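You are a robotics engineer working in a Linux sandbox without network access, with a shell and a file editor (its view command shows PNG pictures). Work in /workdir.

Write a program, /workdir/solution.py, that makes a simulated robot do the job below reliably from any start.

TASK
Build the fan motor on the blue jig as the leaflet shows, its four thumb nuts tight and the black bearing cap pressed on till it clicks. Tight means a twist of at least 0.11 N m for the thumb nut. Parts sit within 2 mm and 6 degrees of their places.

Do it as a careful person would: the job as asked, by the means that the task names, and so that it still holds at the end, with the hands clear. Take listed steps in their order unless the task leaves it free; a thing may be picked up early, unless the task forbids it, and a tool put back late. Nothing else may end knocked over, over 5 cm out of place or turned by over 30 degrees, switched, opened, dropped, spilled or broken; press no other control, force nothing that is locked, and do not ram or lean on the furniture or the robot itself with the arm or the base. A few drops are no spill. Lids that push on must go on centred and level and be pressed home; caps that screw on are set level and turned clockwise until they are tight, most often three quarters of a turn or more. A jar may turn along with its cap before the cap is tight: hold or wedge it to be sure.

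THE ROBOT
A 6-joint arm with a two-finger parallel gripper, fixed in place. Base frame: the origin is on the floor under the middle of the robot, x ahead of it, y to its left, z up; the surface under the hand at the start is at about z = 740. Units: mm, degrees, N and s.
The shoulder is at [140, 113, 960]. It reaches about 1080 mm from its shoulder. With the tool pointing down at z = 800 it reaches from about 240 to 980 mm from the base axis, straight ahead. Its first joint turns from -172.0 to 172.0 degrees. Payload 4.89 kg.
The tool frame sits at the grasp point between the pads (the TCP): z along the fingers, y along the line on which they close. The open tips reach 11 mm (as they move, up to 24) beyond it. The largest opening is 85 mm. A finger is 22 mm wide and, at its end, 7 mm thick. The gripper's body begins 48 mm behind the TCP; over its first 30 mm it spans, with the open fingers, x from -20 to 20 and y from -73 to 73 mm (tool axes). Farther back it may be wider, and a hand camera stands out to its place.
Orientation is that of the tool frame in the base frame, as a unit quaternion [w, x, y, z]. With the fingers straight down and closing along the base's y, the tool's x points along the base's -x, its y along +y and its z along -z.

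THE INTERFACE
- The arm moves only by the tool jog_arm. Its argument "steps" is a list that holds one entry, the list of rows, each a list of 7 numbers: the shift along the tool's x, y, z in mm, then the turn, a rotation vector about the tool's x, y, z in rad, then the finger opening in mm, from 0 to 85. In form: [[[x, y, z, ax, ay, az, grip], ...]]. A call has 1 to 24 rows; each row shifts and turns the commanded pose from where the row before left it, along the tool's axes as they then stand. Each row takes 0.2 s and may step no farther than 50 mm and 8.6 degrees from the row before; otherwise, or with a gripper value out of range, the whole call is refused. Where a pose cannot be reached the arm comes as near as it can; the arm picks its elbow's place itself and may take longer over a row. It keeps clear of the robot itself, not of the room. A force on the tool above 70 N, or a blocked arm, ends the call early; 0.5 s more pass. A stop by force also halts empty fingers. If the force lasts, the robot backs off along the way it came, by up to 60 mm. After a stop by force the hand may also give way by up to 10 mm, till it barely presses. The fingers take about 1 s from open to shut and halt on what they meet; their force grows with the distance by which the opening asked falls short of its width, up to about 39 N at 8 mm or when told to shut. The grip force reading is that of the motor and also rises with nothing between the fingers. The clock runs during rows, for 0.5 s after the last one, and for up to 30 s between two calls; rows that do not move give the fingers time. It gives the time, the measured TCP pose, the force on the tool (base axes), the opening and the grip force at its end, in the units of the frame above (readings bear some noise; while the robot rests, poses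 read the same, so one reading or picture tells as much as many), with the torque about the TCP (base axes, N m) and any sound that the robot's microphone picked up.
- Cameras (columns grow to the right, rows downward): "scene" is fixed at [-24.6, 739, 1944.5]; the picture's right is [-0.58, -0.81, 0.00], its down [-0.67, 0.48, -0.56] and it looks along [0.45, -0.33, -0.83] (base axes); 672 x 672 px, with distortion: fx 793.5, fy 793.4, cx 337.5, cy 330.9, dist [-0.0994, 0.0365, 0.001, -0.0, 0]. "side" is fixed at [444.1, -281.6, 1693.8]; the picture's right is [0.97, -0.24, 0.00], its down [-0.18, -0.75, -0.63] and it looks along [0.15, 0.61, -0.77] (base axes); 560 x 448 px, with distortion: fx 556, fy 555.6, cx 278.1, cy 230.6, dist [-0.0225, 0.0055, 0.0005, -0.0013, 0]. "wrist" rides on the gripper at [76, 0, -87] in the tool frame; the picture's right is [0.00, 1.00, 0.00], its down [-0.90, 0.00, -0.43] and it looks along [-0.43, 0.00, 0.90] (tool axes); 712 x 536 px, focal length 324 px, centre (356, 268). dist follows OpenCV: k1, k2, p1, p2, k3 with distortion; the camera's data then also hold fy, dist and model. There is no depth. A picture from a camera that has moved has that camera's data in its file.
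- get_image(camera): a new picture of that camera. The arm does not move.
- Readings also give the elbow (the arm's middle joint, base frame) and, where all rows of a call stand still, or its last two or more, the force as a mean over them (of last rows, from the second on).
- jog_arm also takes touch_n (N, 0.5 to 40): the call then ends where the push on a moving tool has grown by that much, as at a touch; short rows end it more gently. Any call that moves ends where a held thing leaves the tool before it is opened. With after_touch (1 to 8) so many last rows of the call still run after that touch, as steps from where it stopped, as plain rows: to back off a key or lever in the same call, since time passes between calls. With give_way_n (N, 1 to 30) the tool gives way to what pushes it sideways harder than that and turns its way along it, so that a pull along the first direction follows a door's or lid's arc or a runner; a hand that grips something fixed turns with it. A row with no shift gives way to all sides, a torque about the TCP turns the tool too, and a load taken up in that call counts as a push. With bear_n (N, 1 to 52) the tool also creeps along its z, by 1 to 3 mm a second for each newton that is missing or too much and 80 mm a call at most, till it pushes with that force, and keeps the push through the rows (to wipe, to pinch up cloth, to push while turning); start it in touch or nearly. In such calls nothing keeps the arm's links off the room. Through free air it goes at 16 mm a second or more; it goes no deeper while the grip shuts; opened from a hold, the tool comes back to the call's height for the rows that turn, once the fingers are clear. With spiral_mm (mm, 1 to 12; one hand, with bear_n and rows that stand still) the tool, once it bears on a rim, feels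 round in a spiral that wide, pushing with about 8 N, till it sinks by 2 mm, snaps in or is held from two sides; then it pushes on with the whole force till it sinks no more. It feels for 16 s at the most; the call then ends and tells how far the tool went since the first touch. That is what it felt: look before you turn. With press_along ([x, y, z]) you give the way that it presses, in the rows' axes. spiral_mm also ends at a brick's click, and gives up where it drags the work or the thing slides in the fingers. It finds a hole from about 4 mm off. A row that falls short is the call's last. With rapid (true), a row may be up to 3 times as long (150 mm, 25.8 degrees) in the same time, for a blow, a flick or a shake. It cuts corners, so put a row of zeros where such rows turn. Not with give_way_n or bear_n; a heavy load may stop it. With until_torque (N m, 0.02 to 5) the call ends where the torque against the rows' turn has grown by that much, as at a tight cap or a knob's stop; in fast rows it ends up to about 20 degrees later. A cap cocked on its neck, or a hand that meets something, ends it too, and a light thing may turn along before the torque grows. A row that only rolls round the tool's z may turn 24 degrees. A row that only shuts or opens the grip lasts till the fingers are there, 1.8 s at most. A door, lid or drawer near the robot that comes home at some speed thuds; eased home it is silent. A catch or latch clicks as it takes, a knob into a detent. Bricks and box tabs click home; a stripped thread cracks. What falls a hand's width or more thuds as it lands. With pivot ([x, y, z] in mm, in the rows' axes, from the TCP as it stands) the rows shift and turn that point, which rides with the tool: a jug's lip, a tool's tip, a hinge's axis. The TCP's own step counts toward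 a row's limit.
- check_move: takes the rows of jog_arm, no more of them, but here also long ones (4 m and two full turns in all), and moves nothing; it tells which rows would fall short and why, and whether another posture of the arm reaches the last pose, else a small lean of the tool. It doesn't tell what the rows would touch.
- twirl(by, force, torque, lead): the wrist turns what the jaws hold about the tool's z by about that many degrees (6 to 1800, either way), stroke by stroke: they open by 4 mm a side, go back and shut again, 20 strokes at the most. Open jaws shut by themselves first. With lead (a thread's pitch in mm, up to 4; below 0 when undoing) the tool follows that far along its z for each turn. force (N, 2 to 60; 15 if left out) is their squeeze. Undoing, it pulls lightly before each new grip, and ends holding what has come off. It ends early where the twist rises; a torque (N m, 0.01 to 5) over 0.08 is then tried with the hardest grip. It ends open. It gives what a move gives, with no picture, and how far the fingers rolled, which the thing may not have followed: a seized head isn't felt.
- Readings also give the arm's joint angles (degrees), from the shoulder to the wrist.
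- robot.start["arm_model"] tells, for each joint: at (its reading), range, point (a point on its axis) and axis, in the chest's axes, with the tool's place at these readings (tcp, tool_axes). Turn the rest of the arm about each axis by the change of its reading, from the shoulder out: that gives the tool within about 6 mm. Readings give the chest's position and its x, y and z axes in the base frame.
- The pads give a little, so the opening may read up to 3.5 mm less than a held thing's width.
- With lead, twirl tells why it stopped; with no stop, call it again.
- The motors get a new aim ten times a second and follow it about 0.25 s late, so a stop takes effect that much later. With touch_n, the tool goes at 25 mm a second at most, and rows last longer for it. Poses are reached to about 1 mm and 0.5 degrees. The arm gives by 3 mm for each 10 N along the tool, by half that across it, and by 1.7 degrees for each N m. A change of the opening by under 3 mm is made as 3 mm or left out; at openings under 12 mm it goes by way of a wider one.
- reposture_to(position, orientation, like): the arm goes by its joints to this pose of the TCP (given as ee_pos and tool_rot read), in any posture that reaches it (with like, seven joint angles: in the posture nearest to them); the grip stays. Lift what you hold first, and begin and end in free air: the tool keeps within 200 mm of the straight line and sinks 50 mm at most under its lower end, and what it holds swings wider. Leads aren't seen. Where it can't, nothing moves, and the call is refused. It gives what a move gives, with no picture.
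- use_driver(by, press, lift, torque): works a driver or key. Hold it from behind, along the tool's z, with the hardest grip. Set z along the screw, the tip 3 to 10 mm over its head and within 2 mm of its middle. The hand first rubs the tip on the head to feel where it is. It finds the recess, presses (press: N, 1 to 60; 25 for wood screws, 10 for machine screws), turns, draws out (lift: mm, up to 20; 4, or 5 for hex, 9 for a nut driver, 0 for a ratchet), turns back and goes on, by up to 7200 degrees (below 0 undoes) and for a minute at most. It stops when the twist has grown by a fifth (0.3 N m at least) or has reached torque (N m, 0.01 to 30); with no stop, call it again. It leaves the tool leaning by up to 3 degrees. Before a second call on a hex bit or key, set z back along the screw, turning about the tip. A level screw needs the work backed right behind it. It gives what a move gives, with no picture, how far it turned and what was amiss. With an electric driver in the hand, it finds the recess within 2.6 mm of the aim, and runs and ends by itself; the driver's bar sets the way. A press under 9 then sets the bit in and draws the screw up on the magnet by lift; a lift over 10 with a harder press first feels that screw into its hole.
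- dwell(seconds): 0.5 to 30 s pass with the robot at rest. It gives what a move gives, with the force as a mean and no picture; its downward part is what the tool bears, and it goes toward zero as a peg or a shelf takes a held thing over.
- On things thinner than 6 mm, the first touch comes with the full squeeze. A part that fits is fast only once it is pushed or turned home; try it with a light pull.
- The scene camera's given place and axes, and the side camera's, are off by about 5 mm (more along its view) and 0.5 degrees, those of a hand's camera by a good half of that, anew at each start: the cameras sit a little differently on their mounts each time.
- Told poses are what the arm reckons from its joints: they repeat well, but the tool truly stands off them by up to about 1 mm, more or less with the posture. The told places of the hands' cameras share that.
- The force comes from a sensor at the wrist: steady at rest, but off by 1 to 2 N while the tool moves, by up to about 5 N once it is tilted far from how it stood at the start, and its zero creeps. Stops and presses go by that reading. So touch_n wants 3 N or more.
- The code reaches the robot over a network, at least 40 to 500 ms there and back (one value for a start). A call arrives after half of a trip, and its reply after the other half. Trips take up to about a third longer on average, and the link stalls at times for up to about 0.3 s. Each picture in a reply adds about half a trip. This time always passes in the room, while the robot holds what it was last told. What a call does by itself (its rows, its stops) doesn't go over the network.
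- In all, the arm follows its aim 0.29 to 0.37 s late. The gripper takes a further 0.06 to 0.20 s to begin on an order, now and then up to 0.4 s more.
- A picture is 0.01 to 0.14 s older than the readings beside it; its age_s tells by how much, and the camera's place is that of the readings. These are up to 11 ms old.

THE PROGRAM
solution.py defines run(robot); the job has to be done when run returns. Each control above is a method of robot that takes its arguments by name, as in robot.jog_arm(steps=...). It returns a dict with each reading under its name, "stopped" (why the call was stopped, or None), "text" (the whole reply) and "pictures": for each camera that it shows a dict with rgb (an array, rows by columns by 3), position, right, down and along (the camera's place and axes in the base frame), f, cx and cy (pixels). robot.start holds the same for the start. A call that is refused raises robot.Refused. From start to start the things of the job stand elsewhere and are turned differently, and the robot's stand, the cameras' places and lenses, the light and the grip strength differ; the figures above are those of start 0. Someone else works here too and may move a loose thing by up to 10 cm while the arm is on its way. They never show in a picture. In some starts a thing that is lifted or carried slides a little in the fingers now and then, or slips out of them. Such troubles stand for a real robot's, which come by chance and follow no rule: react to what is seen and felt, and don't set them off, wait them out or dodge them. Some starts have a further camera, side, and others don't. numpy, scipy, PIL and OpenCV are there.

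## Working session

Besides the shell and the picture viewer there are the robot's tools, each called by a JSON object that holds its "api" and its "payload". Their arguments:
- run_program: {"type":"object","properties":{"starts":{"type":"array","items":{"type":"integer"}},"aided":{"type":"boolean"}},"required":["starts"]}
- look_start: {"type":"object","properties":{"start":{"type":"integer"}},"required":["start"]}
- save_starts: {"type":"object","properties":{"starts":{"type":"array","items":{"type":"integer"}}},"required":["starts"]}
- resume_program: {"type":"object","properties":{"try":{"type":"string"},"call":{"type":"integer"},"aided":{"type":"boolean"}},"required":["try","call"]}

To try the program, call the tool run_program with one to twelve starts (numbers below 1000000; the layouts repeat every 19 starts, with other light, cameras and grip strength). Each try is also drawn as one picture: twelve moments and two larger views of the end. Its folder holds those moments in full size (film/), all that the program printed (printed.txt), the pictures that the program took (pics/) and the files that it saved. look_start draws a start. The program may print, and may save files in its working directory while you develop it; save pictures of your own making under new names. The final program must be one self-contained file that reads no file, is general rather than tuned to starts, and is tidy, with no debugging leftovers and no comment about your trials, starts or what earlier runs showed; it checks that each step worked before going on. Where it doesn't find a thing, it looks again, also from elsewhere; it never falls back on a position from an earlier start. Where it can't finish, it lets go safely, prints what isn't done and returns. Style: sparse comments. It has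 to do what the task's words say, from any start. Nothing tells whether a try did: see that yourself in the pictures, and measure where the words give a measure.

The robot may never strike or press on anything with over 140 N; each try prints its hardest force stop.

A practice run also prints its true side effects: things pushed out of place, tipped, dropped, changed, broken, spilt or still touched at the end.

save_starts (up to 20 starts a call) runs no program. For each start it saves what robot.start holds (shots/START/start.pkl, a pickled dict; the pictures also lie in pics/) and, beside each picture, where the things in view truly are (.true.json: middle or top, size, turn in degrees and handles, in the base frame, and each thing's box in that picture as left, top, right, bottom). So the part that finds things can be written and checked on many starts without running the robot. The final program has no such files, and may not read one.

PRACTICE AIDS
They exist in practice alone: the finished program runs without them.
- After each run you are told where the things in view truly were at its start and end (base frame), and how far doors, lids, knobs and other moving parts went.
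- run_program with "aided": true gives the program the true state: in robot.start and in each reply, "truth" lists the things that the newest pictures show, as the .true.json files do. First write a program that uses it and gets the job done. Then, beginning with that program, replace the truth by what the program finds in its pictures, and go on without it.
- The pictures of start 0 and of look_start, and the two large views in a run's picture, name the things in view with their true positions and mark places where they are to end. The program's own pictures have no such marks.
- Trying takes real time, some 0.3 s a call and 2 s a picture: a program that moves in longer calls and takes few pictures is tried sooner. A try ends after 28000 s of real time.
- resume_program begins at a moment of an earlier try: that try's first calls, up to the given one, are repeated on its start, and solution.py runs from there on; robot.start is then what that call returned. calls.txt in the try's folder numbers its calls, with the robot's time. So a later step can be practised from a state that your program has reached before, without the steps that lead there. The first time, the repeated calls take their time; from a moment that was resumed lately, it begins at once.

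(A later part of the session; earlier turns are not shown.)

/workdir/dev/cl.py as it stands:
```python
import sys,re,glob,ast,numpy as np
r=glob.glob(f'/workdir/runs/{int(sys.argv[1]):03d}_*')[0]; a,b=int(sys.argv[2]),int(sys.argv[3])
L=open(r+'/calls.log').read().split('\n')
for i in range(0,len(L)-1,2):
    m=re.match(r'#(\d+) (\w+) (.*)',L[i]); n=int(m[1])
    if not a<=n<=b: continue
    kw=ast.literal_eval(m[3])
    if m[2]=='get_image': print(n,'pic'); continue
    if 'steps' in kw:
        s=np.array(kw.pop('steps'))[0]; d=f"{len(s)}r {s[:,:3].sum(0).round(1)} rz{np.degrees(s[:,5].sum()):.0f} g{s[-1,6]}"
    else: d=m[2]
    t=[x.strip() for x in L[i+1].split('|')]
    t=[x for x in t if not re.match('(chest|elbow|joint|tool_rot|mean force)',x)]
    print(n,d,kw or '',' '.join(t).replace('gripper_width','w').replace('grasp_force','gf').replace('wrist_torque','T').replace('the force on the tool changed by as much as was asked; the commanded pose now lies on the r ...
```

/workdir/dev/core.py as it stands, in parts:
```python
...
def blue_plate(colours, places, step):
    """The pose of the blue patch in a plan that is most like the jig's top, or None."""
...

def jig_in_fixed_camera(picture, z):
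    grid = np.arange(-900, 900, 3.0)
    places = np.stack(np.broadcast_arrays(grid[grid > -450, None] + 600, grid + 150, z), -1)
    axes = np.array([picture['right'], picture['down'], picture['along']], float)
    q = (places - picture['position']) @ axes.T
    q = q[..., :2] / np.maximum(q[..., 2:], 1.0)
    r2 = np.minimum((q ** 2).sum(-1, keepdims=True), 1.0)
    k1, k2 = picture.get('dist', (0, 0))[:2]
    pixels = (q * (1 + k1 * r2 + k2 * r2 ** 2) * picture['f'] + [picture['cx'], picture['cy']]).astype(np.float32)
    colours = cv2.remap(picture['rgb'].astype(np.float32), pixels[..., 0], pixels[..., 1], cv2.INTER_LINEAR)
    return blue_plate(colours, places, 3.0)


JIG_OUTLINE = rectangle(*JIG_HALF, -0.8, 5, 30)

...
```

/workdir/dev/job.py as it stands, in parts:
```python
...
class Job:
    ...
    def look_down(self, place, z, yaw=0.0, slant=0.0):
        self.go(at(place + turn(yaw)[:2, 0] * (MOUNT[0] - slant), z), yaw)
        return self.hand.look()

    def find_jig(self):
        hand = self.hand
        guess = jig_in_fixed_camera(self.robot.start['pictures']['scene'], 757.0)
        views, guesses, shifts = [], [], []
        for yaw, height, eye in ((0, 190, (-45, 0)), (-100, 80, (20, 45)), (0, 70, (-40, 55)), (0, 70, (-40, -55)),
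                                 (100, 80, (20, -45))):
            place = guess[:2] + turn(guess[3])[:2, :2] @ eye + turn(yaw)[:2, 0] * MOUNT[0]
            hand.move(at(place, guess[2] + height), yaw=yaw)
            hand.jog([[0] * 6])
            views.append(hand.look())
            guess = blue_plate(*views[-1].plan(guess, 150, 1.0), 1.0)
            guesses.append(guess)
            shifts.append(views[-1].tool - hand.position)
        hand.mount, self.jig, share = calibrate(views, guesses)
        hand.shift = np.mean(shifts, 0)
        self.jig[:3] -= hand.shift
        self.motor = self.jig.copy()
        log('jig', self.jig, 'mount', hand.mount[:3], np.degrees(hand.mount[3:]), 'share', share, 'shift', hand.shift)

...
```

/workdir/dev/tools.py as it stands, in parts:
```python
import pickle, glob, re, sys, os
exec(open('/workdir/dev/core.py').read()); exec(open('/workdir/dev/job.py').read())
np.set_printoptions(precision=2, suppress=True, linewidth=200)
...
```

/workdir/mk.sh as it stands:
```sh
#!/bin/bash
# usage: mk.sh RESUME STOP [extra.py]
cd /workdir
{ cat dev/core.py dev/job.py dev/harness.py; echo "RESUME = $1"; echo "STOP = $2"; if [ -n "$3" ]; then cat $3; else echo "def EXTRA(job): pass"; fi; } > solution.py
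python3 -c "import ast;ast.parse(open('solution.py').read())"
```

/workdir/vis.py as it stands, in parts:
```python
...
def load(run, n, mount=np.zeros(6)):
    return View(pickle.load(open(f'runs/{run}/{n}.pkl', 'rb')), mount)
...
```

{"api": "resume_program", "payload": {"try": "011_start1", "call": 156, "aided": true}}

```text
start 1: the program ran to its end; ended at 1285 s after 596 calls; force stops 0; side effects: none; picture: runs/016_start1/film.png
truly, at the start (base frame, mm): motor jig middle [720.0, 265.0, 752.0], turned -90.0 degrees; rear end shield middle [630.0, 461.0, 776.0], turned -93.0 degrees; wound stator middle [738.0, 456.0, 762.0], turned -93.0 degrees; rotor middle [756.0, 20.0, 798.0], turned -90.0 degrees; spacer sleeve middle [756.0, 82.0, 749.0], turned -90.0 degrees; front end shield middle [743.0, 552.0, 754.0], turned -93.0 degrees; felt oil ring middle [614.0, 582.0, 750.0], turned -93.0 degrees; bronze bush middle [690.0, 82.0, 753.0], turned -90.0 degrees; felt oil ring middle [656.0, 532.0, 750.0], turned -93.0 degrees; bronze bush middle [690.0, 20.0, 753.0], turned -90.0 degrees; bearing cap middle [756.0, -42.0, 754.0], turned -90.0 degrees; thumb nut middle [624.0, 82.0, 751.0], turned -90.0 degrees; thumb nut middle [624.0, 20.0, 751.0], turned -90.0 degrees; thumb nut middle [624.0, -42.0, 751.0], turned -90.0 degrees; thumb nut middle [690.0, -42.0, 751.0], turned -90.0 degrees
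truly, at the end (base frame, mm): motor jig middle [720.0, 265.0, 752.0], turned -90.0 degrees; rear end shield middle [720.0, 265.0, 790.0], turned -91.0 degrees; wound stator middle [720.0, 265.0, 790.0], turned -92.0 degrees; rotor middle [720.0, 264.0, 815.0], turned -91.0 degrees; front end shield middle [720.0, 265.0, 810.0], turned -92.0 degrees; felt oil ring middle [720.0, 264.0, 821.0], turned -95.0 degrees; bronze bush middle [720.0, 265.0, 824.0], turned -91.0 degrees; bearing cap middle [720.0, 265.0, 826.0], turned -91.0 degrees; thumb nut middle [697.0, 242.0, 822.0], turned -52.0 degrees; thumb nut middle [743.0, 288.0, 822.0], turned -46.0 degrees; thumb nut middle [697.0, 288.0, 822.0], turned -128.0 degrees; thumb nut middle [743.0, 242.0, 822.0], turned -131.0 degrees; motor casting tray middle [687.0, 506.0, 746.0], turned -93.0 degrees; rotor tray middle [690.0, 20.0, 751.0], turned -90.0 degrees; motor leaflet middle [1020.0, 281.0, 873.0], turned -86.0 degrees
44.22   0.  ] 0.75
  down [0.45 0.07 0.   0.  ] 0.61
  gripped 32.5 44.5 [-0.2 -0.6  0.6] offset [-0.66 -0.1  29.71] 0.0 0.64
  in hand -0.25 0.68 32.5 45.0 [true [790.0, 262.0] foot 133.1 yaw -92.0 tilt 0]
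  motor [-0.15 -0.3  42.   -1.5 ] 0.57
  shaft [0.2  0.08] 0.56 [true [720.0, 264.0] foot 3.1 yaw -91.0 tilt 0]
  at entry [0.16 0.27 0.06] -0.0
  lowered [ 0.16  0.37 -1.44] [0.5 0.2 0. ] 
  at entry [0.46 0.35 0.76] -0.0
  lowered [0.26 0.35 1.26] [-0.3 -0.4  0.6] stopped in row 1: the force on the tool changed by
stopped in row 5: the force on the tool changed by as much as was asked; the commanded pose now lies on the row's line, as far along as the tool got t: 1267.5
ee_pos: [719.7, 265.1, 844.8]
tool_rot: [-0.001, 0.012, 1.0, 0.003]
force: [1.2, -0.7, 0.1]
wrist_torque: [0.18, -0.07, 0.01]
gripper_width: 32.5
grasp_force: 45.0
joint angles: [10.9, 38.5, 0.0, 83.2, 121.6, 89.7, 12.4]
elbow: [318.0, 56.9, 1293.1]
joints allow a turn about the tool's z of: [160.0, -180.0]
chest position: [-0.0, 0.0, 960.1]
chest axes: [[1.0, 0.0, 0.0], [0.0, 1.0, 0.0], [0.0, 0.0, 1.0]]
heard: snap
stopped in row 5: the force on the tool changed by as much as was asked; the commanded pose now lies on the row's line, as far along as the tool got
stopped in row 6: the force on the tool changed by as much as was asked; the commanded pose now lies on the row's line, as far along as the tool got t: 1269.6
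ee_pos: [719.8, 265.2, 844.8]
tool_rot: [-0.001, 0.012, 1.0, 0.002]
force: [0.4, -0.6, 0.9]
wrist_torque: [0.15, 0.0, 0.03]
gripper_width: 32.5
grasp_force: 44.9
joint angles: [11.0, 38.5, 0.0, 83.2, 121.6, 89.8, 12.4]
elbow: [318.0, 56.9, 1293.1]
joints allow a turn about the tool's z of: [160.0, -180.0]
chest position: [-0.0, 0.0, 960.1]
chest axes: [[1.0, 0.0, 0.0], [0.0, 1.0, 0.0], [0.0, 0.0, 1.0]]
stopped in row 6: the force on the tool changed by as much as was asked; the commanded pose now lies on the row's line, as far along as the tool got
None t: 1271.7
ee_pos: [719.8, 265.1, 844.7]
tool_rot: [0.0, 0.012, 1.0, 0.002]
force: [-6.0, -2.1, 25.0]
wrist_torque: [0.07, 0.23, 0.04]
gripper_width: 32.5
grasp_force: 44.9
joint angles: [11.0, 38.6, 0.0, 83.1, 121.7, 89.8, 12.4]
elbow: [318.8, 57.1, 1292.0]
joints allow a turn about the tool's z of: [160.0, -180.0]
chest position: [-0.6, -0.2, 959.9]
chest axes: [[1.0, 0.0, 0.0007], [0.0, 1.0, 0.0003], [-0.0007, -0.0003, 1.0]]
  placed 1.5 0.53 [true [720.0, 265.0] foot 57.1 yaw -91.0 tilt 0]
--- step 15 call 746 t 1276.7
```

```bash
cd /workdir; cut -c1-150 runs/016_start1/printed.txt | grep -v "down\|gripped\|above\|at entry" | head -90; grep -i -o "sound[^|]*\|heard[^|]*" runs/016_start1/calls.log | head
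```

```text
--- step 8 call 156 t 233.3
  in hand -0.5 0.74 18.8 44.8 [true [791.0, 265.0] foot 132.1 yaw -90.0 tilt 0]
  motor [-0.25 -0.95 42.   -0.59] 0.85
  lowered [0.22 1.01 0.07] [0.5 0.8 0.3] stopped in row 1: the force on the tool changed by
   twist 24 -9.99 0.1 18.8
   twist 24 -13.99 0.11 18.8
   twist 24 -17.99 0.1 18.8
   twist 24 -21.99 0.12 18.8
   twist 24 -25.99 0.09 18.5
   twist 24 -29.99 0.13 18.5
   twist 24 -33.99 0.13 18.5
   twist 24 -37.99 0.16 18.0
   twist 24 -41.99 0.18 18.0
   twist 24 -45.99 0.19 18.0
   twist 25 39.61 0.22 18.8
  placed -1.25 0.63 [true [743.0, 242.0] foot 57.1 yaw -132.0 tilt 0]
--- step 9 call 286 t 468.4
  in hand -0.25 0.73 18.8 44.0 [true [788.0, 264.0] foot 132.1 yaw -91.0 tilt 0]
  motor [-0.31 -0.59 42.   -1.35] 0.81
  lowered [-0.31  0.23  0.06] [ 0.6 -0.3  0. ] stopped in row 1: the force on the tool changed by
   twist 24 0.15 0.07 18.5
   twist 24 -3.85 0.06 18.5
   twist 24 -7.85 0.08 18.5
   twist 24 -11.85 0.08 18.5
   twist 24 -15.85 0.09 18.5
   twist 24 -19.85 0.11 18.5
   twist 24 -23.85 0.11 18.5
   twist 24 -27.85 0.13 18.5
   twist 24 -31.85 0.15 18.0
   twist 24 -35.85 0.13 18.0
   twist 24 -39.85 0.16 18.0
   twist 24 -43.85 0.19 18.0
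   twist 25 38.41 0.21 18.8
  placed 0.5 0.83 [true [743.0, 242.0] foot 57.1 yaw -132.0 tilt 0]
--- step 10 call 419 t 706.3
  in hand -0.25 0.75 18.8 44.5 [true [787.0, 263.0] foot 132.1 yaw -92.0 tilt 0]
  motor [-0.1  -0.39 42.   -1.65] 0.74
  lowered [-0.49  0.4   0.28] [0.2 1.  0.4] stopped in row 1: the force on the tool changed by
   twist 24 -23.74 0.07 18.5
   twist 24 -27.74 0.07 18.5
   twist 24 -31.74 0.09 18.5
   twist 24 -35.74 0.11 18.5
   twist 24 -39.74 0.12 18.5
   twist 24 -43.74 0.15 18.0
   twist 25 39.12 0.16 18.8
   twist 25 35.12 0.2 18.8
  placed 0.0 0.63 [true [743.0, 287.0] foot 57.1 yaw -46.0 tilt 0]
--- step 11 call 547 t 942.7
  in hand -0.25 0.75 18.8 44.4 [true [788.0, 263.0] foot 132.1 yaw -92.0 tilt 1]
  motor [-0.11 -0.28 42.   -1.51] 0.65
  lowered [-0.06 -0.05  0.17] [1.2 0.7 0.5] stopped in row 1: the force on the tool changed by
   twist 24 -25.39 0.08 18.5
   twist 24 -27.66 0.1 18.5
   twist 24 -31.66 0.09 18.5
   twist 24 -35.66 0.1 18.5
   twist 24 -39.66 0.12 18.0
   twist 24 -43.66 0.13 18.0
   twist 25 38.33 0.19 18.8
   twist 25 34.33 0.18 18.8
   twist 25 30.33 0.19 18.8
   twist 25 26.33 0.17 18.8
   twist 25 22.33 0.12 18.8
   twist 25 18.33 0.09 18.5
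   twist 25 14.33 0.12 18.5
   twist 25 10.33 0.23 18.0
  placed 0.25 0.9 [true [743.0, 287.0] foot 57.1 yaw -46.0 tilt 0]
--- step 12 call 680 t 1185.0
  in hand -0.5 0.49 20.0 2.6 [true [790.0, 263.0] foot 133.1 yaw -95.0 tilt 2]
  motor [-0.09 -0.5  42.   -1.58] 0.57
  shaft [-0.13  0.71] 0.69 [true [720.0, 265.0] foot 3.1 yaw -91.0 tilt 0]
  lowered [ 0.17 -0.02 -2.05] [-0.2 -0.1  0.5] 
  lowered [ 0.34 -0.1  -0.45] [-0.3 -0.2  4.1] 
  placed -0.75 0.76 [true [720.0, 264.0] foot 57.1 yaw -95.0 tilt 0]
--- step 13 call 701 t 1213.8
  in hand -0.75 0.82 18.0 44.8 [true [789.0, 263.0] foot 133.1 yaw -91.0 tilt 0]
  motor [-0.13 -0.65 42.   -1.69] 0.59
  shaft [-0.83  2.57] 0.52 [true [720.0, 265.0] foot 3.1 yaw -91.0 tilt 0]
  lowered [-0.03 -0.34 -1.59] [ 0.  -1.2  0.6] 
  lowered [0.14 0.03 0.01] [-1.1 -1.1  3.8] 
  placed 2.75 0.66 [true [720.0, 265.0] foot 57.1 yaw -92.0 tilt 0]
--- step 14 call 722 t 1241.4
  in hand -0.25 0.68 32.5 45.0 [true [790.0, 262.0] foot 133.1 yaw -92.0 tilt 0]
  motor [-0.15 -0.3  42.   -1.5 ] 0.57
  shaft [0.2  0.08] 0.56 [true [720.0, 264.0] foot 3.1 yaw -91.0 tilt 0]
  lowered [ 0.16  0.37 -1.44] [0.5 0.2 0. ] 
  lowered [0.26 0.35 1.26] [-0.3 -0.4  0.6] stopped in row 1: the force on the tool changed by
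stopped in row 5: the force on the tool changed by as much as was asked; the commanded pose now lies on the row's line, as far along as the tool got t
ee_pos: [719.7, 265.1, 844.8]
tool_rot: [-0.001, 0.012, 1.0, 0.003]
force: [1.2, -0.7, 0.1]
heard: snap 
```

```bash
cd /workdir && python3 dev/cl.py 16 156 181 | cut -c1-110; sed -n 1,12p runs/016_start1/calls.txt | cut -c1-200; ls -l --time-style=full-iso runs/016_start1/*.pkl | awk '{print $7,$9}' | sort | cut -c1-8,19- | grep state; nproc; uptime; ps aux --sort=-%cpu | head -5 | cut -c1-200
```

```text
157 7r [ -15.8 -307.4   19.9] rz0 g64.0  t: 235.8 ee_pos: [749.2,-42.1,902.1] force: [-0.2,0.4,-1.2] T: [-0.05
158 pic
159 5r [ 60.3   0.2 112.4] rz0 g32.5  t: 238.0 ee_pos: [689.0,-41.6,790.2] force: [0.2,0.4,-1.5] T: [-0.05,0.0
160 1r [-0.5 -0.1 14.7] rz0 g32.5 {'touch_n': 6} t: 239.4 ee_pos: [689.0,-41.8,775.8] force: [0.4,-0.5,-0.9] T
161 pic
162 1r [0. 0. 0.] rz0 g0.0  t: 241.3 ee_pos: [689.0,-41.8,776.0] force: [0.4,-0.3,-0.4] T: [0.06,0.08,0.0] w: 
163 pic
164 4r [  0.   0. -25.] rz0 g0.0  t: 243.3 ee_pos: [689.4,-41.8,800.2] force: [0.3,0.6,-1.7] T: [-0.08,0.06,-0
165 4r [   0.    -0.  -122.4] rz0 g0.0  t: 244.9 ee_pos: [689.4,-41.7,922.9] force: [0.2,0.3,-1.4] T: [-0.05,0
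166 10r [-99.6 307.2  -0. ] rz0 g0.0  t: 247.8 ee_pos: [790.0,265.2,922.0] force: [0.6,0.3,-0.9] T: [-0.03,0.1
167 pic
168 3r [ 47.9 -24.8   0. ] rz2 g0.0  t: 249.5 ee_pos: [742.2,240.9,922.6] force: [0.3,0.1,-1.6] T: [-0.01,0.07
169 3r [ 0.1  0.  57.7] rz0 g0.0  t: 250.9 ee_pos: [742.2,240.9,864.9] force: [-0.6,0.0,-0.8] T: [0.01,-0.06,0
170 1r [ 0.   0.  15.8] rz0 g0.0 {'touch_n': 5} t: 252.6 ee_pos: [741.7,242.0,851.1] force: [0.5,0.8,0.3] T: [
171 4r [0. 0. 0.] rz87 g0.0 {'until_torque': 0.08} t: 254.5 ee_pos: [742.4,242.1,851.1] force: [0.0,3.7,-0.3] 
172 1r [0. 0. 0.] rz0 g25.0  t: 255.9 ee_pos: [742.1,240.7,851.0] force: [0.1,0.3,-0.8] T: [-0.04,0.04,0.01] w
173 12r [-0.4  0.7  4. ] rz-89 g25.0  t: 259.1 ee_pos: [743.6,241.1,847.2] force: [-0.2,0.3,-0.8] T: [-0.04,-0
174 1r [0. 0. 0.] rz0 g0.0  t: 260.8 ee_pos: [743.4,241.8,847.1] force: [0.5,2.5,-0.4] T: [0.04,0.06,0.01] w: 
175 4r [0. 0. 0.] rz87 g0.0 {'until_torque': 0.08} t: 262.4 ee_pos: [742.4,241.2,847.2] force: [-0.8,-0.1,-1.0
176 1r [0. 0. 0.] rz0 g25.0  t: 264.3 ee_pos: [742.4,241.2,847.1] force: [0.6,0.2,-1.0] T: [-0.02,0.1,0.0] w: 
177 12r [0. 0. 0.] rz-89 g25.0  t: 267.7 ee_pos: [742.4,241.2,847.1] force: [-0.2,-0.6,-1.1] T: [0.09,-0.01,0.
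178 1r [0. 0. 0.] rz0 g0.0  t: 269.2 ee_pos: [742.6,241.6,847.0] force: [-2.0,1.9,-0.8] T: [0.06,0.06,-0.01] w
179 4r [0. 0. 0.] rz87 g0.0 {'until_torque': 0.08} t: 270.9 ee_pos: [742.8,241.6,846.9] force: [-1.9,1.5,-0.8]
180 1r [0. 0. 0.] rz0 g25.0  t: 272.2 ee_pos: [743.7,241.5,848.1] force: [0.2,0.1,-0.6] T: [-0.02,0.04,-0.01] 
181 12r [0. 0. 0.] rz-89 g25.0  t: 275.4 ee_pos: [743.5,241.3,847.3] force: [-0.3,-0.5,-1.0] T: [0.07,-0.02,-0
1 3.8 s jog_arm
2 4.9 s jog_arm
3 5.1 s get_image
4 8.8 s jog_arm
5 9.9 s jog_arm
6 10.1 s get_image
7 13.8 s jog_arm
8 14.9 s jog_arm
9 15.1 s get_image
10 16.6 s jog_arm
11 17.6 s jog_arm
12 17.8 s get_image
20:34:55 runs/016_start1/state8.pkl
20:43:23 runs/016_start1/state9.pkl
20:52:58 runs/016_start1/state10.pkl
21:03:14 runs/016_start1/state11.pkl
21:14:00 runs/016_start1/state12.pkl
21:14:59 runs/016_start1/state13.pkl
21:15:53 runs/016_start1/state14.pkl
21:16:49 runs/016_start1/state15.pkl
2
 21:22:24 up  3:00,  0 users,  load average: 0.00, 0.00, 0.00
USER       PID %CPU %MEM    VSZ   RSS TTY      STAT START   TIME COMMAND
root         1  0.2  0.3  64984 12976 ?        S<Ll 18:22   0:23 /process_api --firecracker-init --addr 0.0.0.0:2024 --max-ws-buffer-size 32768 --block-local-connections --log-vsock-port 5002 --contro
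root        11  0.0  0.0      0     0 ?        I    18:22   0:00 [kworker/0:1-virtio_vsock]
root        41  0.0  0.0      0     0 ?        S    18:22   0:00 [kcompactd0]
```

View /workdir/runs/016_start1/film.png

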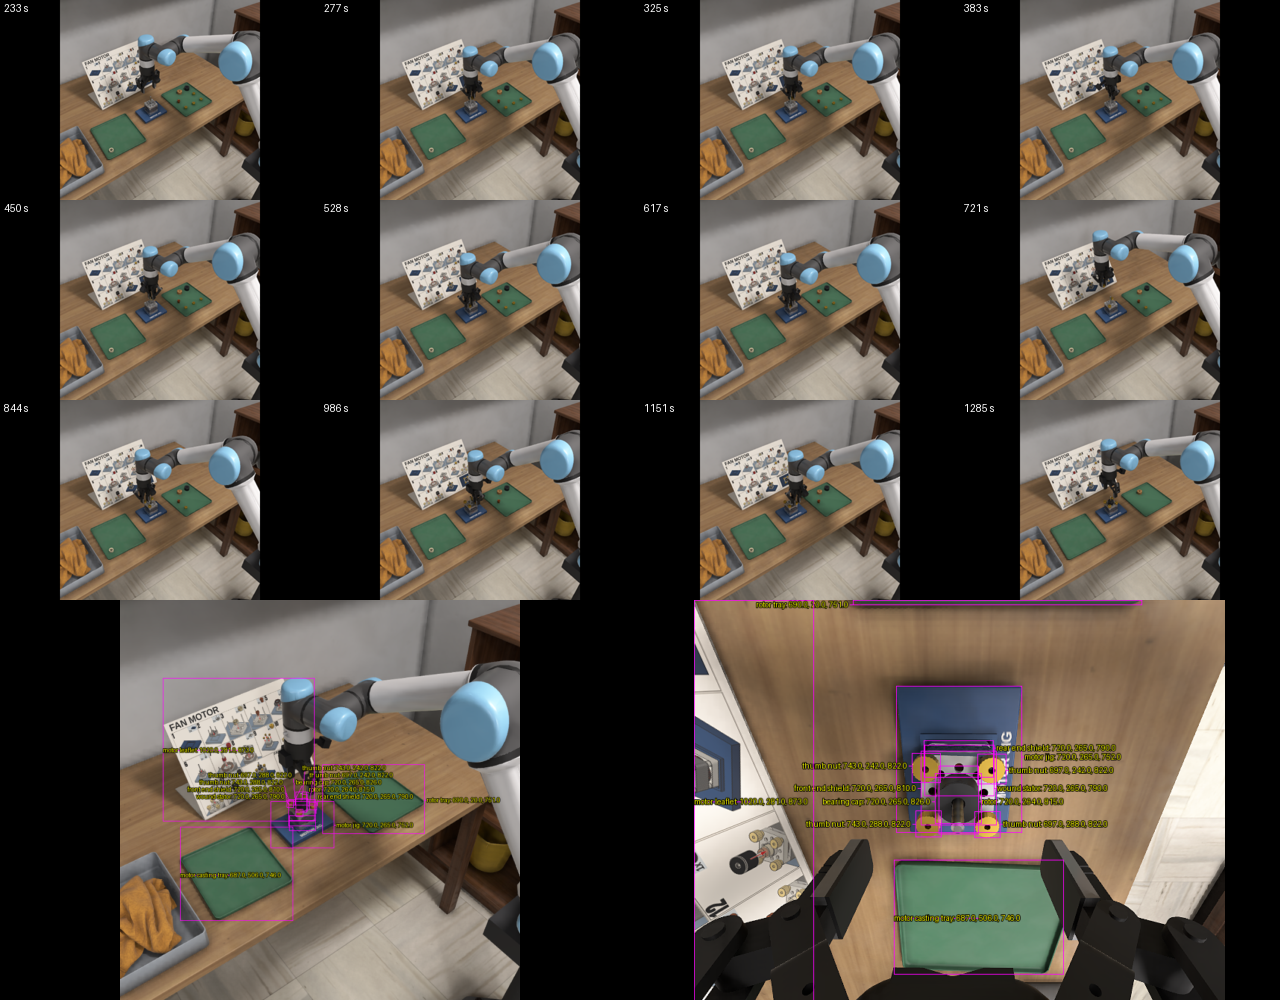

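```bash
cd /workdir && python3 - <<'E'
s=open('dev/core.py').read()
a=s.index("def jig_in_fixed_camera"); b=s.index("JIG_OUTLINE =")
s=s[:a]+'''def green_trays(colours, places, step):
    """The rectangles round the large green patches in a plan, as their four corners."""
    mask = (colours[..., 1] - colours[..., [0, 2]].max(-1)) / (colours.sum(-1) + 30) > 0.03
    mask = cv2.morphologyEx(mask.astype(np.uint8), cv2.MORPH_OPEN, np.ones((3, 3), np.uint8))
    contours = cv2.findContours(mask, cv2.RETR_EXTERNAL, cv2.CHAIN_APPROX_NONE)[0]
    return [cv2.boxPoints(cv2.minAreaRect(c))[:, ::-1] * step + places[0, 0, :2]
            for c in contours if 8000 < cv2.contourArea(c) * step ** 2 < 80000]


def fixed_plan(picture, z):
    """What a fixed camera shows of the level plane at z in front of the robot, as from above."""
    grid = np.arange(-900, 900, 3.0)
    places = np.stack(np.broadcast_arrays(grid[grid > -450, None] + 600, grid + 150, z), -1)
    axes = np.array([picture['right'], picture['down'], picture['along']], float)
    q = (places - picture['position']) @ axes.T
    q = q[..., :2] / np.maximum(q[..., 2:], 1.0)
    r2 = np.minimum((q ** 2).sum(-1, keepdims=True), 1.0)
    k1, k2 = picture.get('dist', (0, 0))[:2]
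    pixels = (q * (1 + k1 * r2 + k2 * r2 ** 2) * picture['f'] + [picture['cx'], picture['cy']]).astype(np.float32)
    return cv2.remap(picture['rgb'].astype(np.float32), pixels[..., 0], pixels[..., 1], cv2.INTER_LINEAR), places, 3.0


'''+s[b:]
open('dev/core.py','w').write(s)
s=open('dev/job.py').read()
s=s.replace("jig_in_fixed_camera(self.robot.start['pictures']['scene'], 757.0)","blue_plate(*fixed_plan(self.robot.start['pictures']['scene'], 757.0))")
open('dev/job.py','w').write(s)
E
cat > t8.py <<'E'
exec(open('dev/tools.py').read())
for i in range(19):
    st=pickle.load(open(f'shots/{i}/start.pkl','rb'))
    out=[]
    for cam in ('scene','side'):
        if cam in st['pictures']:
            pl=fixed_plan(st['pictures'][cam],757.)
            j=blue_plate(*pl)
            if cam=='scene': J=j
            out.append((cam, None if j is None else j[[0,1,3]].round().tolist(), [(b.mean(0)-J[:2]).round().tolist() for b in green_trays(*pl)]))
    print(i,np.round(st['ee_pos']),*out)
E
python3 t8.py
```

```text
0 [ 603. -220. 1002.] ('scene', [664.0, 358.0, 0.0], [[-34.0, -243.0], [-43.0, 250.0]]) ('side', [669.0, 363.0, 0.0], [[-28.0, -242.0], [-39.0, 248.0]])
1 [ 421. -237. 1020.] ('scene', [697.0, 277.0, 0.0], [[-31.0, -240.0], [-35.0, 238.0]]) ('side', [716.0, 260.0, 0.0], [[-13.0, -265.0], [-17.0, 216.0]])
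2 [444.  32. 991.] ('scene', [666.0, 272.0, 0.0], [[-32.0, -240.0], [-38.0, 237.0]]) ('side', [660.0, 256.0, 1.0], [[-40.0, -266.0], [-48.0, 207.0]])
3 [ 380.  313. 1069.] ('scene', [664.0, 219.0, 0.0], [[-30.0, -246.0], [-37.0, 249.0]]) ('side', [674.0, 222.0, 0.0], [[-21.0, -238.0], [-27.0, 257.0]])
4 [ 448. -226. 1082.] ('scene', [822.0, 320.0, 0.0], [[-30.0, -234.0], [-48.0, 232.0]]) ('side', [816.0, 306.0, 0.0], [[-38.0, -260.0], [-52.0, 210.0]])
5 [ 482. -137. 1033.] ('scene', [819.0, 312.0, 0.0], [[-32.0, -241.0], [-39.0, 252.0]]) ('side', [814.0, 319.0, 0.0], [[-36.0, -236.0], [-45.0, 254.0]])
6 [464. -20. 982.] ('scene', [716.0, 195.0, 0.0], [[-30.0, -259.0], [-35.0, 225.0]]) ('side', [723.0, 216.0, 0.0], [[-26.0, -238.0], [-28.0, 263.0]])
7 [ 517.  110. 1087.] ('scene', [826.0, 225.0, 0.0], [[-30.0, -249.0], [-36.0, 242.0]]) ('side', [813.0, 219.0, 0.0], [[-45.0, -246.0], [-50.0, 242.0]])
8 [557.  62. 996.] ('scene', [814.0, 274.0, 0.0], [[-33.0, -238.0], [-37.0, 239.0]]) ('side', [818.0, 262.0, 0.0], [[-33.0, -260.0], [-38.0, 220.0]])
9 [ 299.  325. 1052.] ('scene', [772.0, 158.0, 0.0], [[-30.0, -242.0], [-32.0, 235.0]]) ('side', [764.0, 162.0, 0.0], [[-40.0, 230.0], [-40.0, -238.0]])
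10 [ 522.  204. 1000.] ('scene', [670.0, 298.0, 0.0], [[-31.0, 241.0], [-28.0, -241.0]]) ('side', [670.0, 333.0, 0.0], [[-31.0, -202.0], [-32.0, 286.0]])
11 [ 399.  167. 1089.] ('scene', [664.0, 207.0, 0.0], [[-32.0, -238.0], [-48.0, 258.0]]) ('side', [664.0, 207.0, 0.0], [[-33.0, -246.0], [-48.0, 258.0]])
12 [456. -80. 989.] ('scene', [670.0, 264.0, 0.0], [[-32.0, -242.0], [-49.0, 262.0]]) ('side', [682.0, 256.0, 0.0], [[-20.0, -250.0], [-38.0, 250.0]])
13 [ 599. -134.  998.] ('scene', [822.0, 327.0, 0.0], [[-30.0, -237.0], [-40.0, 232.0]]) ('side', [820.0, 316.0, 0.0], [[-30.0, -260.0], [-40.0, 214.0]])
14 [ 458.  -91. 1061.] ('scene', [798.0, 334.0, 0.0], [[-33.0, -235.0], [-53.0, 240.0]]) ('side', [816.0, 309.0, 0.0], [[-12.0, -271.0], [-37.0, 214.0]])
15 [ 507.  352. 1004.] ('scene', [813.0, 201.0, 0.0], [[-30.0, -244.0], [-55.0, 236.0]]) ('side', [814.0, 224.0, 0.0], [[-33.0, -212.0], [-52.0, 265.0]])
16 [452.  -9. 981.] ('scene', [669.0, 271.0, 0.0], [[-31.0, -241.0], [-50.0, 262.0]]) ('side', [670.0, 267.0, 0.0], [[-28.0, -252.0], [-47.0, 255.0]])
17 [340. 427. 985.] ('scene', [606.0, 205.0, 0.0], [[-30.0, -243.0], [-43.0, 252.0]]) ('side', [616.0, 225.0, 0.0], [[-19.0, -219.0], [-30.0, 275.0]])
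18 [ 266.  450. 1000.] ('scene', [765.0, 255.0, 0.0], [[-35.0, -252.0], [-44.0, 235.0]]) ('side', [764.0, 273.0, 0.0], [[-35.0, -226.0], [-46.0, 258.0]])
```

```bash
cd /workdir && cat > dev/x4.py <<'E'
def EXTRA(job):
    import time
    for box in green_trays(*fixed_plan(job.robot.start['pictures']['scene'], 757.0)):
        job.look_down(box.mean(0), job.jig[2] + 180, slant=55)
    pickle.dump((job.jig, job.things), open('info.pkl', 'wb'))
E
./mk.sh None 1 dev/x4.py
```

```text
(no output)
```

{"api": "run_program", "payload": {"starts": [2,3,4,5,6,7,8,9], "aided": true}}

```text
start 2: the program ran to its end; ended at 31 s after 19 calls; force stops 0; side effects: none; picture: runs/017_start2/film.png
truly, at the start (base frame, mm): motor jig middle [670.0, 265.0, 752.0], turned -90.0 degrees; rear end shield middle [585.0, 451.0, 776.0], turned -84.0 degrees; wound stator middle [693.0, 462.0, 762.0], turned -84.0 degrees; rotor middle [706.0, 20.0, 798.0], turned -90.0 degrees; spacer sleeve middle [706.0, 82.0, 749.0], turned -90.0 degrees; front end shield middle [683.0, 558.0, 754.0], turned -84.0 degrees; felt oil ring middle [551.0, 568.0, 750.0], turned -84.0 degrees; bronze bush middle [640.0, 82.0, 753.0], turned -90.0 degrees; felt oil ring middle [600.0, 525.0, 750.0], turned -84.0 degrees; bronze bush middle [640.0, 20.0, 753.0], turned -90.0 degrees; bearing cap middle [706.0, -42.0, 754.0], turned -90.0 degrees; thumb nut middle [574.0, 82.0, 751.0], turned -90.0 degrees; thumb nut middle [574.0, 20.0, 751.0], turned -90.0 degrees; thumb nut middle [574.0, -42.0, 751.0], turned -90.0 degrees; thumb nut middle [640.0, -42.0, 751.0], turned -90.0 degrees; rotor tray middle [640.0, 20.0, 751.0], turned -90.0 degrees
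truly, at the end (base frame, mm): motor jig middle [670.0, 265.0, 752.0], turned -90.0 degrees; rear end shield middle [585.0, 451.0, 776.0], turned -84.0 degrees; wound stator middle [693.0, 462.0, 762.0], turned -84.0 degrees; rotor middle [706.0, 20.0, 798.0], turned -90.0 degrees; spacer sleeve middle [706.0, 82.0, 749.0], turned -90.0 degrees; front end shield middle [683.0, 558.0, 754.0], turned -84.0 degrees; felt oil ring middle [551.0, 568.0, 750.0], turned -84.0 degrees; bronze bush middle [640.0, 82.0, 753.0], turned -90.0 degrees; felt oil ring middle [600.0, 525.0, 750.0], turned -84.0 degrees; bronze bush middle [640.0, 20.0, 753.0], turned -90.0 degrees; bearing cap middle [706.0, -42.0, 754.0], turned -90.0 degrees; thumb nut middle [574.0, 82.0, 751.0], turned -90.0 degrees; thumb nut middle [574.0, 20.0, 751.0], turned -90.0 degrees; thumb nut middle [574.0, -42.0, 751.0], turned -90.0 degrees; thumb nut middle [640.0, -42.0, 751.0], turned -90.0 degrees; motor casting tray middle [634.0, 505.0, 746.0], turned -84.0 degrees
--- step 0 call 0 t 0.0
jig [669.59 264.96 757.25  -0.1 ] mount [-2.31 -1.15  0.49] [-0.15  0.08  0.14] share 0.94 shift [-0.7  -0.75 -0.12]
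--- step 1 call 15 t 21.6

start 3: the program ran to its end; ended at 30 s after 19 calls; force stops 0; side effects: none; picture: runs/017_start3/film.png
truly, at the start (base frame, mm): motor jig middle [670.0, 215.0, 752.0], turned -90.0 degrees; rear end shield middle [579.0, 426.0, 776.0], turned -95.0 degrees; wound stator middle [686.0, 417.0, 762.0], turned -95.0 degrees; rotor middle [706.0, -30.0, 798.0], turned -90.0 degrees; spacer sleeve middle [706.0, 32.0, 749.0], turned -90.0 degrees; front end shield middle [694.0, 513.0, 754.0], turned -95.0 degrees; felt oil ring middle [566.0, 547.0, 750.0], turned -95.0 degrees; bronze bush middle [640.0, 32.0, 753.0], turned -90.0 degrees; felt oil ring middle [606.0, 496.0, 750.0], turned -95.0 degrees; bronze bush middle [640.0, -30.0, 753.0], turned -90.0 degrees; bearing cap middle [706.0, -92.0, 754.0], turned -90.0 degrees; thumb nut middle [574.0, 32.0, 751.0], turned -90.0 degrees; thumb nut middle [574.0, -30.0, 751.0], turned -90.0 degrees; thumb nut middle [574.0, -92.0, 751.0], turned -90.0 degrees; thumb nut middle [640.0, -92.0, 751.0], turned -90.0 degrees; motor casting tray middle [636.0, 469.0, 746.0], turned -95.0 degrees
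truly, at the end (base frame, mm): motor jig middle [670.0, 215.0, 752.0], turned -90.0 degrees; rear end shield middle [579.0, 426.0, 776.0], turned -95.0 degrees; wound stator middle [686.0, 417.0, 762.0], turned -95.0 degrees; rotor middle [706.0, -30.0, 798.0], turned -90.0 degrees; spacer sleeve middle [706.0, 32.0, 749.0], turned -90.0 degrees; front end shield middle [694.0, 513.0, 754.0], turned -95.0 degrees; felt oil ring middle [566.0, 547.0, 750.0], turned -95.0 degrees; bronze bush middle [640.0, 32.0, 753.0], turned -90.0 degrees; felt oil ring middle [606.0, 496.0, 750.0], turned -95.0 degrees; bronze bush middle [640.0, -30.0, 753.0], turned -90.0 degrees; bearing cap middle [706.0, -92.0, 754.0], turned -90.0 degrees; thumb nut middle [574.0, 32.0, 751.0], turned -90.0 degrees; thumb nut middle [574.0, -30.0, 751.0], turned -90.0 degrees; thumb nut middle [574.0, -92.0, 751.0], turned -90.0 degrees; thumb nut middle [640.0, -92.0, 751.0], turned -90.0 degrees; motor casting tray middle [636.0, 469.0, 746.0], turned -95.0 degrees
--- step 0 call 0 t 0.0
jig [670.29 215.18 757.94   0.02] mount [ 1.58 -1.16 -3.84] [-0.04  0.27  0.25] share 0.88 shift [-0.35 -1.02 -0.09]
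--- step 1 call 15 t 20.7

start 4: the program ran to its end; ended at 35 s after 19 calls; force stops 0; side effects: none; picture: runs/017_start4/film.png
truly, at the start (base frame, mm): motor jig middle [820.0, 315.0, 752.0], turned -90.0 degrees; rear end shield middle [712.0, 512.0, 776.0], turned -102.0 degrees; wound stator middle [817.0, 488.0, 762.0], turned -102.0 degrees; rotor middle [856.0, 70.0, 798.0], turned -90.0 degrees; spacer sleeve middle [856.0, 132.0, 749.0], turned -90.0 degrees; front end shield middle [838.0, 582.0, 754.0], turned -102.0 degrees; felt oil ring middle [716.0, 634.0, 750.0], turned -102.0 degrees; bronze bush middle [790.0, 132.0, 753.0], turned -90.0 degrees; felt oil ring middle [749.0, 577.0, 750.0], turned -102.0 degrees; bronze bush middle [790.0, 70.0, 753.0], turned -90.0 degrees; bearing cap middle [856.0, 8.0, 754.0], turned -90.0 degrees; thumb nut middle [724.0, 132.0, 751.0], turned -90.0 degrees; thumb nut middle [724.0, 70.0, 751.0], turned -90.0 degrees; thumb nut middle [724.0, 8.0, 751.0], turned -90.0 degrees; thumb nut middle [790.0, 8.0, 751.0], turned -90.0 degrees
truly, at the end (base frame, mm): motor jig middle [820.0, 315.0, 752.0], turned -90.0 degrees; rear end shield middle [712.0, 512.0, 776.0], turned -102.0 degrees; wound stator middle [817.0, 488.0, 762.0], turned -102.0 degrees; rotor middle [856.0, 70.0, 798.0], turned -90.0 degrees; spacer sleeve middle [856.0, 132.0, 749.0], turned -90.0 degrees; front end shield middle [838.0, 582.0, 754.0], turned -102.0 degrees; felt oil ring middle [716.0, 634.0, 750.0], turned -102.0 degrees; bronze bush middle [790.0, 132.0, 753.0], turned -90.0 degrees; felt oil ring middle [749.0, 577.0, 750.0], turned -102.0 degrees; bronze bush middle [790.0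, 70.0, 753.0], turned -90.0 degrees; bearing cap middle [856.0, 8.0, 754.0], turned -90.0 degrees; thumb nut middle [724.0, 132.0, 751.0], turned -90.0 degrees; thumb nut middle [724.0, 70.0, 751.0], turned -90.0 degrees; thumb nut middle [724.0, 8.0, 751.0], turned -90.0 degrees; thumb nut middle [790.0, 8.0, 751.0], turned -90.0 degrees; motor casting tray middle [775.0, 547.0, 746.0], turned -102.0 degrees
--- step 0 call 0 t 0.0
jig [820.3  314.45 756.79  -0.01] mount [ 2.22 -0.9  -0.8 ] [-0.14 -0.05 -0.28] share 0.91 shift [-0.5  -0.03  0.  ]
--- step 1 call 15 t 25.5

start 5: the program crashed; ended at 10 s after 6 calls; force stops 0; side effects: none; picture: runs/017_start5/film.png
truly, at the start (base frame, mm): motor jig middle [820.0, 315.0, 752.0], turned -90.0 degrees; rear end shield middle [730.0, 513.0, 776.0], turned -86.0 degrees; wound stator middle [837.0, 519.0, 762.0], turned -86.0 degrees; rotor middle [856.0, 70.0, 798.0], turned -90.0 degrees; spacer sleeve middle [856.0, 132.0, 749.0], turned -90.0 degrees; front end shield middle [831.0, 615.0, 754.0], turned -86.0 degrees; felt oil ring middle [700.0, 631.0, 750.0], turned -86.0 degrees; bronze bush middle [790.0, 132.0, 753.0], turned -90.0 degrees; felt oil ring middle [747.0, 586.0, 750.0], turned -86.0 degrees; bronze bush middle [790.0, 70.0, 753.0], turned -90.0 degrees; bearing cap middle [856.0, 8.0, 754.0], turned -90.0 degrees; thumb nut middle [724.0, 132.0, 751.0], turned -90.0 degrees; thumb nut middle [724.0, 70.0, 751.0], turned -90.0 degrees; thumb nut middle [724.0, 8.0, 751.0], turned -90.0 degrees; thumb nut middle [790.0, 8.0, 751.0], turned -90.0 degrees
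truly, at the end (base frame, mm): motor jig middle [820.0, 315.0, 752.0], turned -90.0 degrees; rear end shield middle [730.0, 513.0, 776.0], turned -86.0 degrees; wound stator middle [837.0, 519.0, 762.0], turned -86.0 degrees; rotor middle [856.0, 70.0, 798.0], turned -90.0 degrees; spacer sleeve middle [856.0, 132.0, 749.0], turned -90.0 degrees; front end shield middle [831.0, 615.0, 754.0], turned -86.0 degrees; felt oil ring middle [700.0, 631.0, 750.0], turned -86.0 degrees; bronze bush middle [790.0, 132.0, 753.0], turned -90.0 degrees; felt oil ring middle [747.0, 586.0, 750.0], turned -86.0 degrees; bronze bush middle [790.0, 70.0, 753.0], turned -90.0 degrees; bearing cap middle [856.0, 8.0, 754.0], turned -90.0 degrees; thumb nut middle [724.0, 132.0, 751.0], turned -90.0 degrees; thumb nut middle [724.0, 70.0, 751.0], turned -90.0 degrees; thumb nut middle [724.0, 8.0, 751.0], turned -90.0 degrees; thumb nut middle [790.0, 8.0, 751.0], turned -90.0 degrees; rotor tray middle [790.0, 70.0, 751.0], turned -90.0 degrees
--- step 0 call 0 t 0.0
Traceback (most recent call last):
  File "solution.py", line 711, in run
    steps[i]()
    ~~~~~~~~^^
  File "solution.py", line 482, in find_jig
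    place = guess[:2] + turn(guess[3])[:2, :2] @ eye + turn(yaw)[:2, 0] * MOUNT[0]
            ~~~~~^^^^
TypeError: 'NoneType' object is not subscriptable

start 6: the program ran to its end; ended at 29 s after 19 calls; force stops 0; side effects: none; picture: runs/017_start6/film.png
truly, at the start (base frame, mm): motor jig middle [720.0, 215.0, 752.0], turned -90.0 degrees; rear end shield middle [632.0, 410.0, 776.0], turned -93.0 degrees; wound stator middle [739.0, 404.0, 762.0], turned -93.0 degrees; rotor middle [756.0, -49.0, 798.0], turned -89.0 degrees; spacer sleeve middle [755.0, 13.0, 749.0], turned -89.0 degrees; front end shield middle [745.0, 500.0, 754.0], turned -93.0 degrees; felt oil ring middle [617.0, 531.0, 750.0], turned -93.0 degrees; bronze bush middle [689.0, 12.0, 753.0], turned -89.0 degrees; felt oil ring middle [658.0, 481.0, 750.0], turned -93.0 degrees; bronze bush middle [690.0, -50.0, 753.0], turned -89.0 degrees; bearing cap middle [757.0, -111.0, 754.0], turned -89.0 degrees; thumb nut middle [623.0, 11.0, 751.0], turned -89.0 degrees; thumb nut middle [624.0, -51.0, 751.0], turned -89.0 degrees; thumb nut middle [625.0, -113.0, 751.0], turned -89.0 degrees; thumb nut middle [691.0, -112.0, 751.0], turned -89.0 degrees; rotor tray middle [690.0, -50.0, 751.0], turned -89.0 degrees
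truly, at the end (base frame, mm): motor jig middle [720.0, 215.0, 752.0], turned -90.0 degrees; rear end shield middle [632.0, 410.0, 776.0], turned -93.0 degrees; wound stator middle [739.0, 404.0, 762.0], turned -93.0 degrees; rotor middle [756.0, -49.0, 798.0], turned -89.0 degrees; spacer sleeve middle [755.0, 13.0, 749.0], turned -89.0 degrees; front end shield middle [745.0, 500.0, 754.0], turned -93.0 degrees; felt oil ring middle [617.0, 531.0, 750.0], turned -93.0 degrees; bronze bush middle [689.0, 12.0, 753.0], turned -89.0 degrees; felt oil ring middle [658.0, 481.0, 750.0], turned -93.0 degrees; bronze bush middle [690.0, -50.0, 753.0], turned -89.0 degrees; bearing cap middle [757.0, -111.0, 754.0], turned -89.0 degrees; thumb nut middle [623.0, 11.0, 751.0], turned -89.0 degrees; thumb nut middle [624.0, -51.0, 751.0], turned -89.0 degrees; thumb nut middle [625.0, -113.0, 751.0], turned -89.0 degrees; thumb nut middle [691.0, -112.0, 751.0], turned -89.0 degrees; motor casting tray middle [688.0, 455.0, 746.0], turned -93.0 degrees
--- step 0 call 0 t 0.0
jig [720.   214.63 757.71   0.02] mount [ 2.28  1.31 -0.63] [-0.07  0.22 -0.09] share 0.82 shift [-0.42 -0.67 -0.16]
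--- step 1 call 15 t 20.5

start 7: the program ran to its end; ended at 28 s after 19 calls; force stops 0; side effects: none; picture: runs/017_start7/film.png
truly, at the start (base frame, mm): motor jig middle [820.0, 215.0, 752.0], turned -90.0 degrees; rear end shield middle [739.0, 406.0, 776.0], turned -82.0 degrees; wound stator middle [846.0, 421.0, 762.0], turned -82.0 degrees; rotor middle [856.0, -30.0, 798.0], turned -90.0 degrees; spacer sleeve middle [856.0, 32.0, 749.0], turned -90.0 degrees; front end shield middle [833.0, 516.0, 754.0], turned -82.0 degrees; felt oil ring middle [701.0, 522.0, 750.0], turned -82.0 degrees; bronze bush middle [790.0, 32.0, 753.0], turned -90.0 degrees; felt oil ring middle [751.0, 481.0, 750.0], turned -82.0 degrees; bronze bush middle [790.0, -30.0, 753.0], turned -90.0 degrees; bearing cap middle [856.0, -92.0, 754.0], turned -90.0 degrees; thumb nut middle [724.0, 32.0, 751.0], turned -90.0 degrees; thumb nut middle [724.0, -30.0, 751.0], turned -90.0 degrees; thumb nut middle [724.0, -92.0, 751.0], turned -90.0 degrees; thumb nut middle [790.0, -92.0, 751.0], turned -90.0 degrees
truly, at the end (base frame, mm): motor jig middle [820.0, 215.0, 752.0], turned -90.0 degrees; rear end shield middle [739.0, 406.0, 776.0], turned -82.0 degrees; wound stator middle [846.0, 421.0, 762.0], turned -82.0 degrees; rotor middle [856.0, -30.0, 798.0], turned -90.0 degrees; spacer sleeve middle [856.0, 32.0, 749.0], turned -90.0 degrees; front end shield middle [833.0, 516.0, 754.0], turned -82.0 degrees; felt oil ring middle [701.0, 522.0, 750.0], turned -82.0 degrees; bronze bush middle [790.0, 32.0, 753.0], turned -90.0 degrees; felt oil ring middle [751.0, 481.0, 750.0], turned -82.0 degrees; bronze bush middle [790.0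, -30.0, 753.0], turned -90.0 degrees; bearing cap middle [856.0, -92.0, 754.0], turned -90.0 degrees; thumb nut middle [724.0, 32.0, 751.0], turned -90.0 degrees; thumb nut middle [724.0, -30.0, 751.0], turned -90.0 degrees; thumb nut middle [724.0, -92.0, 751.0], turned -90.0 degrees; thumb nut middle [790.0, -92.0, 751.0], turned -90.0 degrees; motor casting tray middle [786.0, 461.0, 746.0], turned -82.0 degrees
--- step 0 call 0 t 0.0
jig [819.26 215.17 757.1    0.06] mount [ 0.18 -2.52  1.66] [-0.3  -0.01 -0.13] share 0.85 shift [-0.11  0.84 -0.06]
--- step 1 call 15 t 19.7

start 8: the program ran to its end; ended at 32 s after 19 calls; force stops 0; side effects: none; picture: runs/017_start8/film.png
truly, at the start (base frame, mm): motor jig middle [820.0, 265.0, 752.0], turned -90.0 degrees; rear end shield middle [726.0, 462.0, 776.0], turned -95.0 degrees; wound stator middle [833.0, 452.0, 762.0], turned -95.0 degrees; rotor middle [856.0, 20.0, 798.0], turned -90.0 degrees; spacer sleeve middle [856.0, 82.0, 749.0], turned -90.0 degrees; front end shield middle [842.0, 547.0, 754.0], turned -95.0 degrees; felt oil ring middle [715.0, 583.0, 750.0], turned -95.0 degrees; bronze bush middle [790.0, 82.0, 753.0], turned -90.0 degrees; felt oil ring middle [754.0, 531.0, 750.0], turned -95.0 degrees; bronze bush middle [790.0, 20.0, 753.0], turned -90.0 degrees; bearing cap middle [856.0, -42.0, 754.0], turned -90.0 degrees; thumb nut middle [724.0, 82.0, 751.0], turned -90.0 degrees; thumb nut middle [724.0, 20.0, 751.0], turned -90.0 degrees; thumb nut middle [724.0, -42.0, 751.0], turned -90.0 degrees; thumb nut middle [790.0, -42.0, 751.0], turned -90.0 degrees; rotor tray middle [790.0, 20.0, 751.0], turned -90.0 degrees
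truly, at the end (base frame, mm): motor jig middle [820.0, 265.0, 752.0], turned -90.0 degrees; rear end shield middle [726.0, 462.0, 776.0], turned -95.0 degrees; wound stator middle [833.0, 452.0, 762.0], turned -95.0 degrees; rotor middle [856.0, 20.0, 798.0], turned -90.0 degrees; spacer sleeve middle [856.0, 82.0, 749.0], turned -90.0 degrees; front end shield middle [842.0, 547.0, 754.0], turned -95.0 degrees; felt oil ring middle [715.0, 583.0, 750.0], turned -95.0 degrees; bronze bush middle [790.0, 82.0, 753.0], turned -90.0 degrees; felt oil ring middle [754.0, 531.0, 750.0], turned -95.0 degrees; bronze bush middle [790.0, 20.0, 753.0], turned -90.0 degrees; bearing cap middle [856.0, -42.0, 754.0], turned -90.0 degrees; thumb nut middle [724.0, 82.0, 751.0], turned -90.0 degrees; thumb nut middle [724.0, 20.0, 751.0], turned -90.0 degrees; thumb nut middle [724.0, -42.0, 751.0], turned -90.0 degrees; thumb nut middle [790.0, -42.0, 751.0], turned -90.0 degrees; motor casting tray middle [784.0, 504.0, 746.0], turned -95.0 degrees
--- step 0 call 0 t 0.0
jig [819.9  265.06 757.74  -0.07] mount [ 1.04  0.74 -3.25] [0.37 0.39 0.26] share 0.91 shift [ 0.02  0.55 -0.04]
--- step 1 call 15 t 22.6

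start 9: the program ran to its end; ended at 31 s after 19 calls; force stops 0; side effects: none; picture: runs/017_start9/film.png
truly, at the start (base frame, mm): motor jig middle [770.0, 165.0, 752.0], turned -90.0 degrees; rear end shield middle [688.0, 348.0, 776.0], turned -88.0 degrees; wound stator middle [796.0, 352.0, 762.0], turned -88.0 degrees; rotor middle [806.0, -80.0, 798.0], turned -90.0 degrees; spacer sleeve middle [806.0, -18.0, 749.0], turned -90.0 degrees; front end shield middle [793.0, 448.0, 754.0], turned -88.0 degrees; felt oil ring middle [662.0, 467.0, 750.0], turned -88.0 degrees; bronze bush middle [740.0, -18.0, 753.0], turned -90.0 degrees; felt oil ring middle [708.0, 421.0, 750.0], turned -88.0 degrees; bronze bush middle [740.0, -80.0, 753.0], turned -90.0 degrees; bearing cap middle [806.0, -142.0, 754.0], turned -90.0 degrees; thumb nut middle [674.0, -18.0, 751.0], turned -90.0 degrees; thumb nut middle [674.0, -80.0, 751.0], turned -90.0 degrees; thumb nut middle [674.0, -142.0, 751.0], turned -90.0 degrees; thumb nut middle [740.0, -142.0, 751.0], turned -90.0 degrees
truly, at the end (base frame, mm): motor jig middle [770.0, 165.0, 752.0], turned -90.0 degrees; rear end shield middle [688.0, 348.0, 776.0], turned -88.0 degrees; wound stator middle [796.0, 352.0, 762.0], turned -88.0 degrees; rotor middle [806.0, -80.0, 798.0], turned -90.0 degrees; spacer sleeve middle [806.0, -18.0, 749.0], turned -90.0 degrees; front end shield middle [793.0, 448.0, 754.0], turned -88.0 degrees; felt oil ring middle [662.0, 467.0, 750.0], turned -88.0 degrees; bronze bush middle [740.0, -18.0, 753.0], turned -90.0 degrees; felt oil ring middle [708.0, 421.0, 750.0], turned -88.0 degrees; bronze bush middle [740.0, -80.0, 753.0], turned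 -90.0 degrees; bearing cap middle [806.0, -142.0, 754.0], turned -90.0 degrees; thumb nut middle [674.0, -18.0, 751.0], turned -90.0 degrees; thumb nut middle [674.0, -80.0, 751.0], turned -90.0 degrees; thumb nut middle [674.0, -142.0, 751.0], turned -90.0 degrees; thumb nut middle [740.0, -142.0, 751.0], turned -90.0 degrees; motor casting tray middle [741.0, 398.0, 746.0], turned -88.0 degrees
--- step 0 call 0 t 0.0
jig [770.6  163.49 757.75  -0.08] mount [-1.99  0.28 -0.08] [0.3  0.28 0.11] share 0.94 shift [ 0.07  0.57 -0.06]
--- step 1 call 15 t 21.9
```

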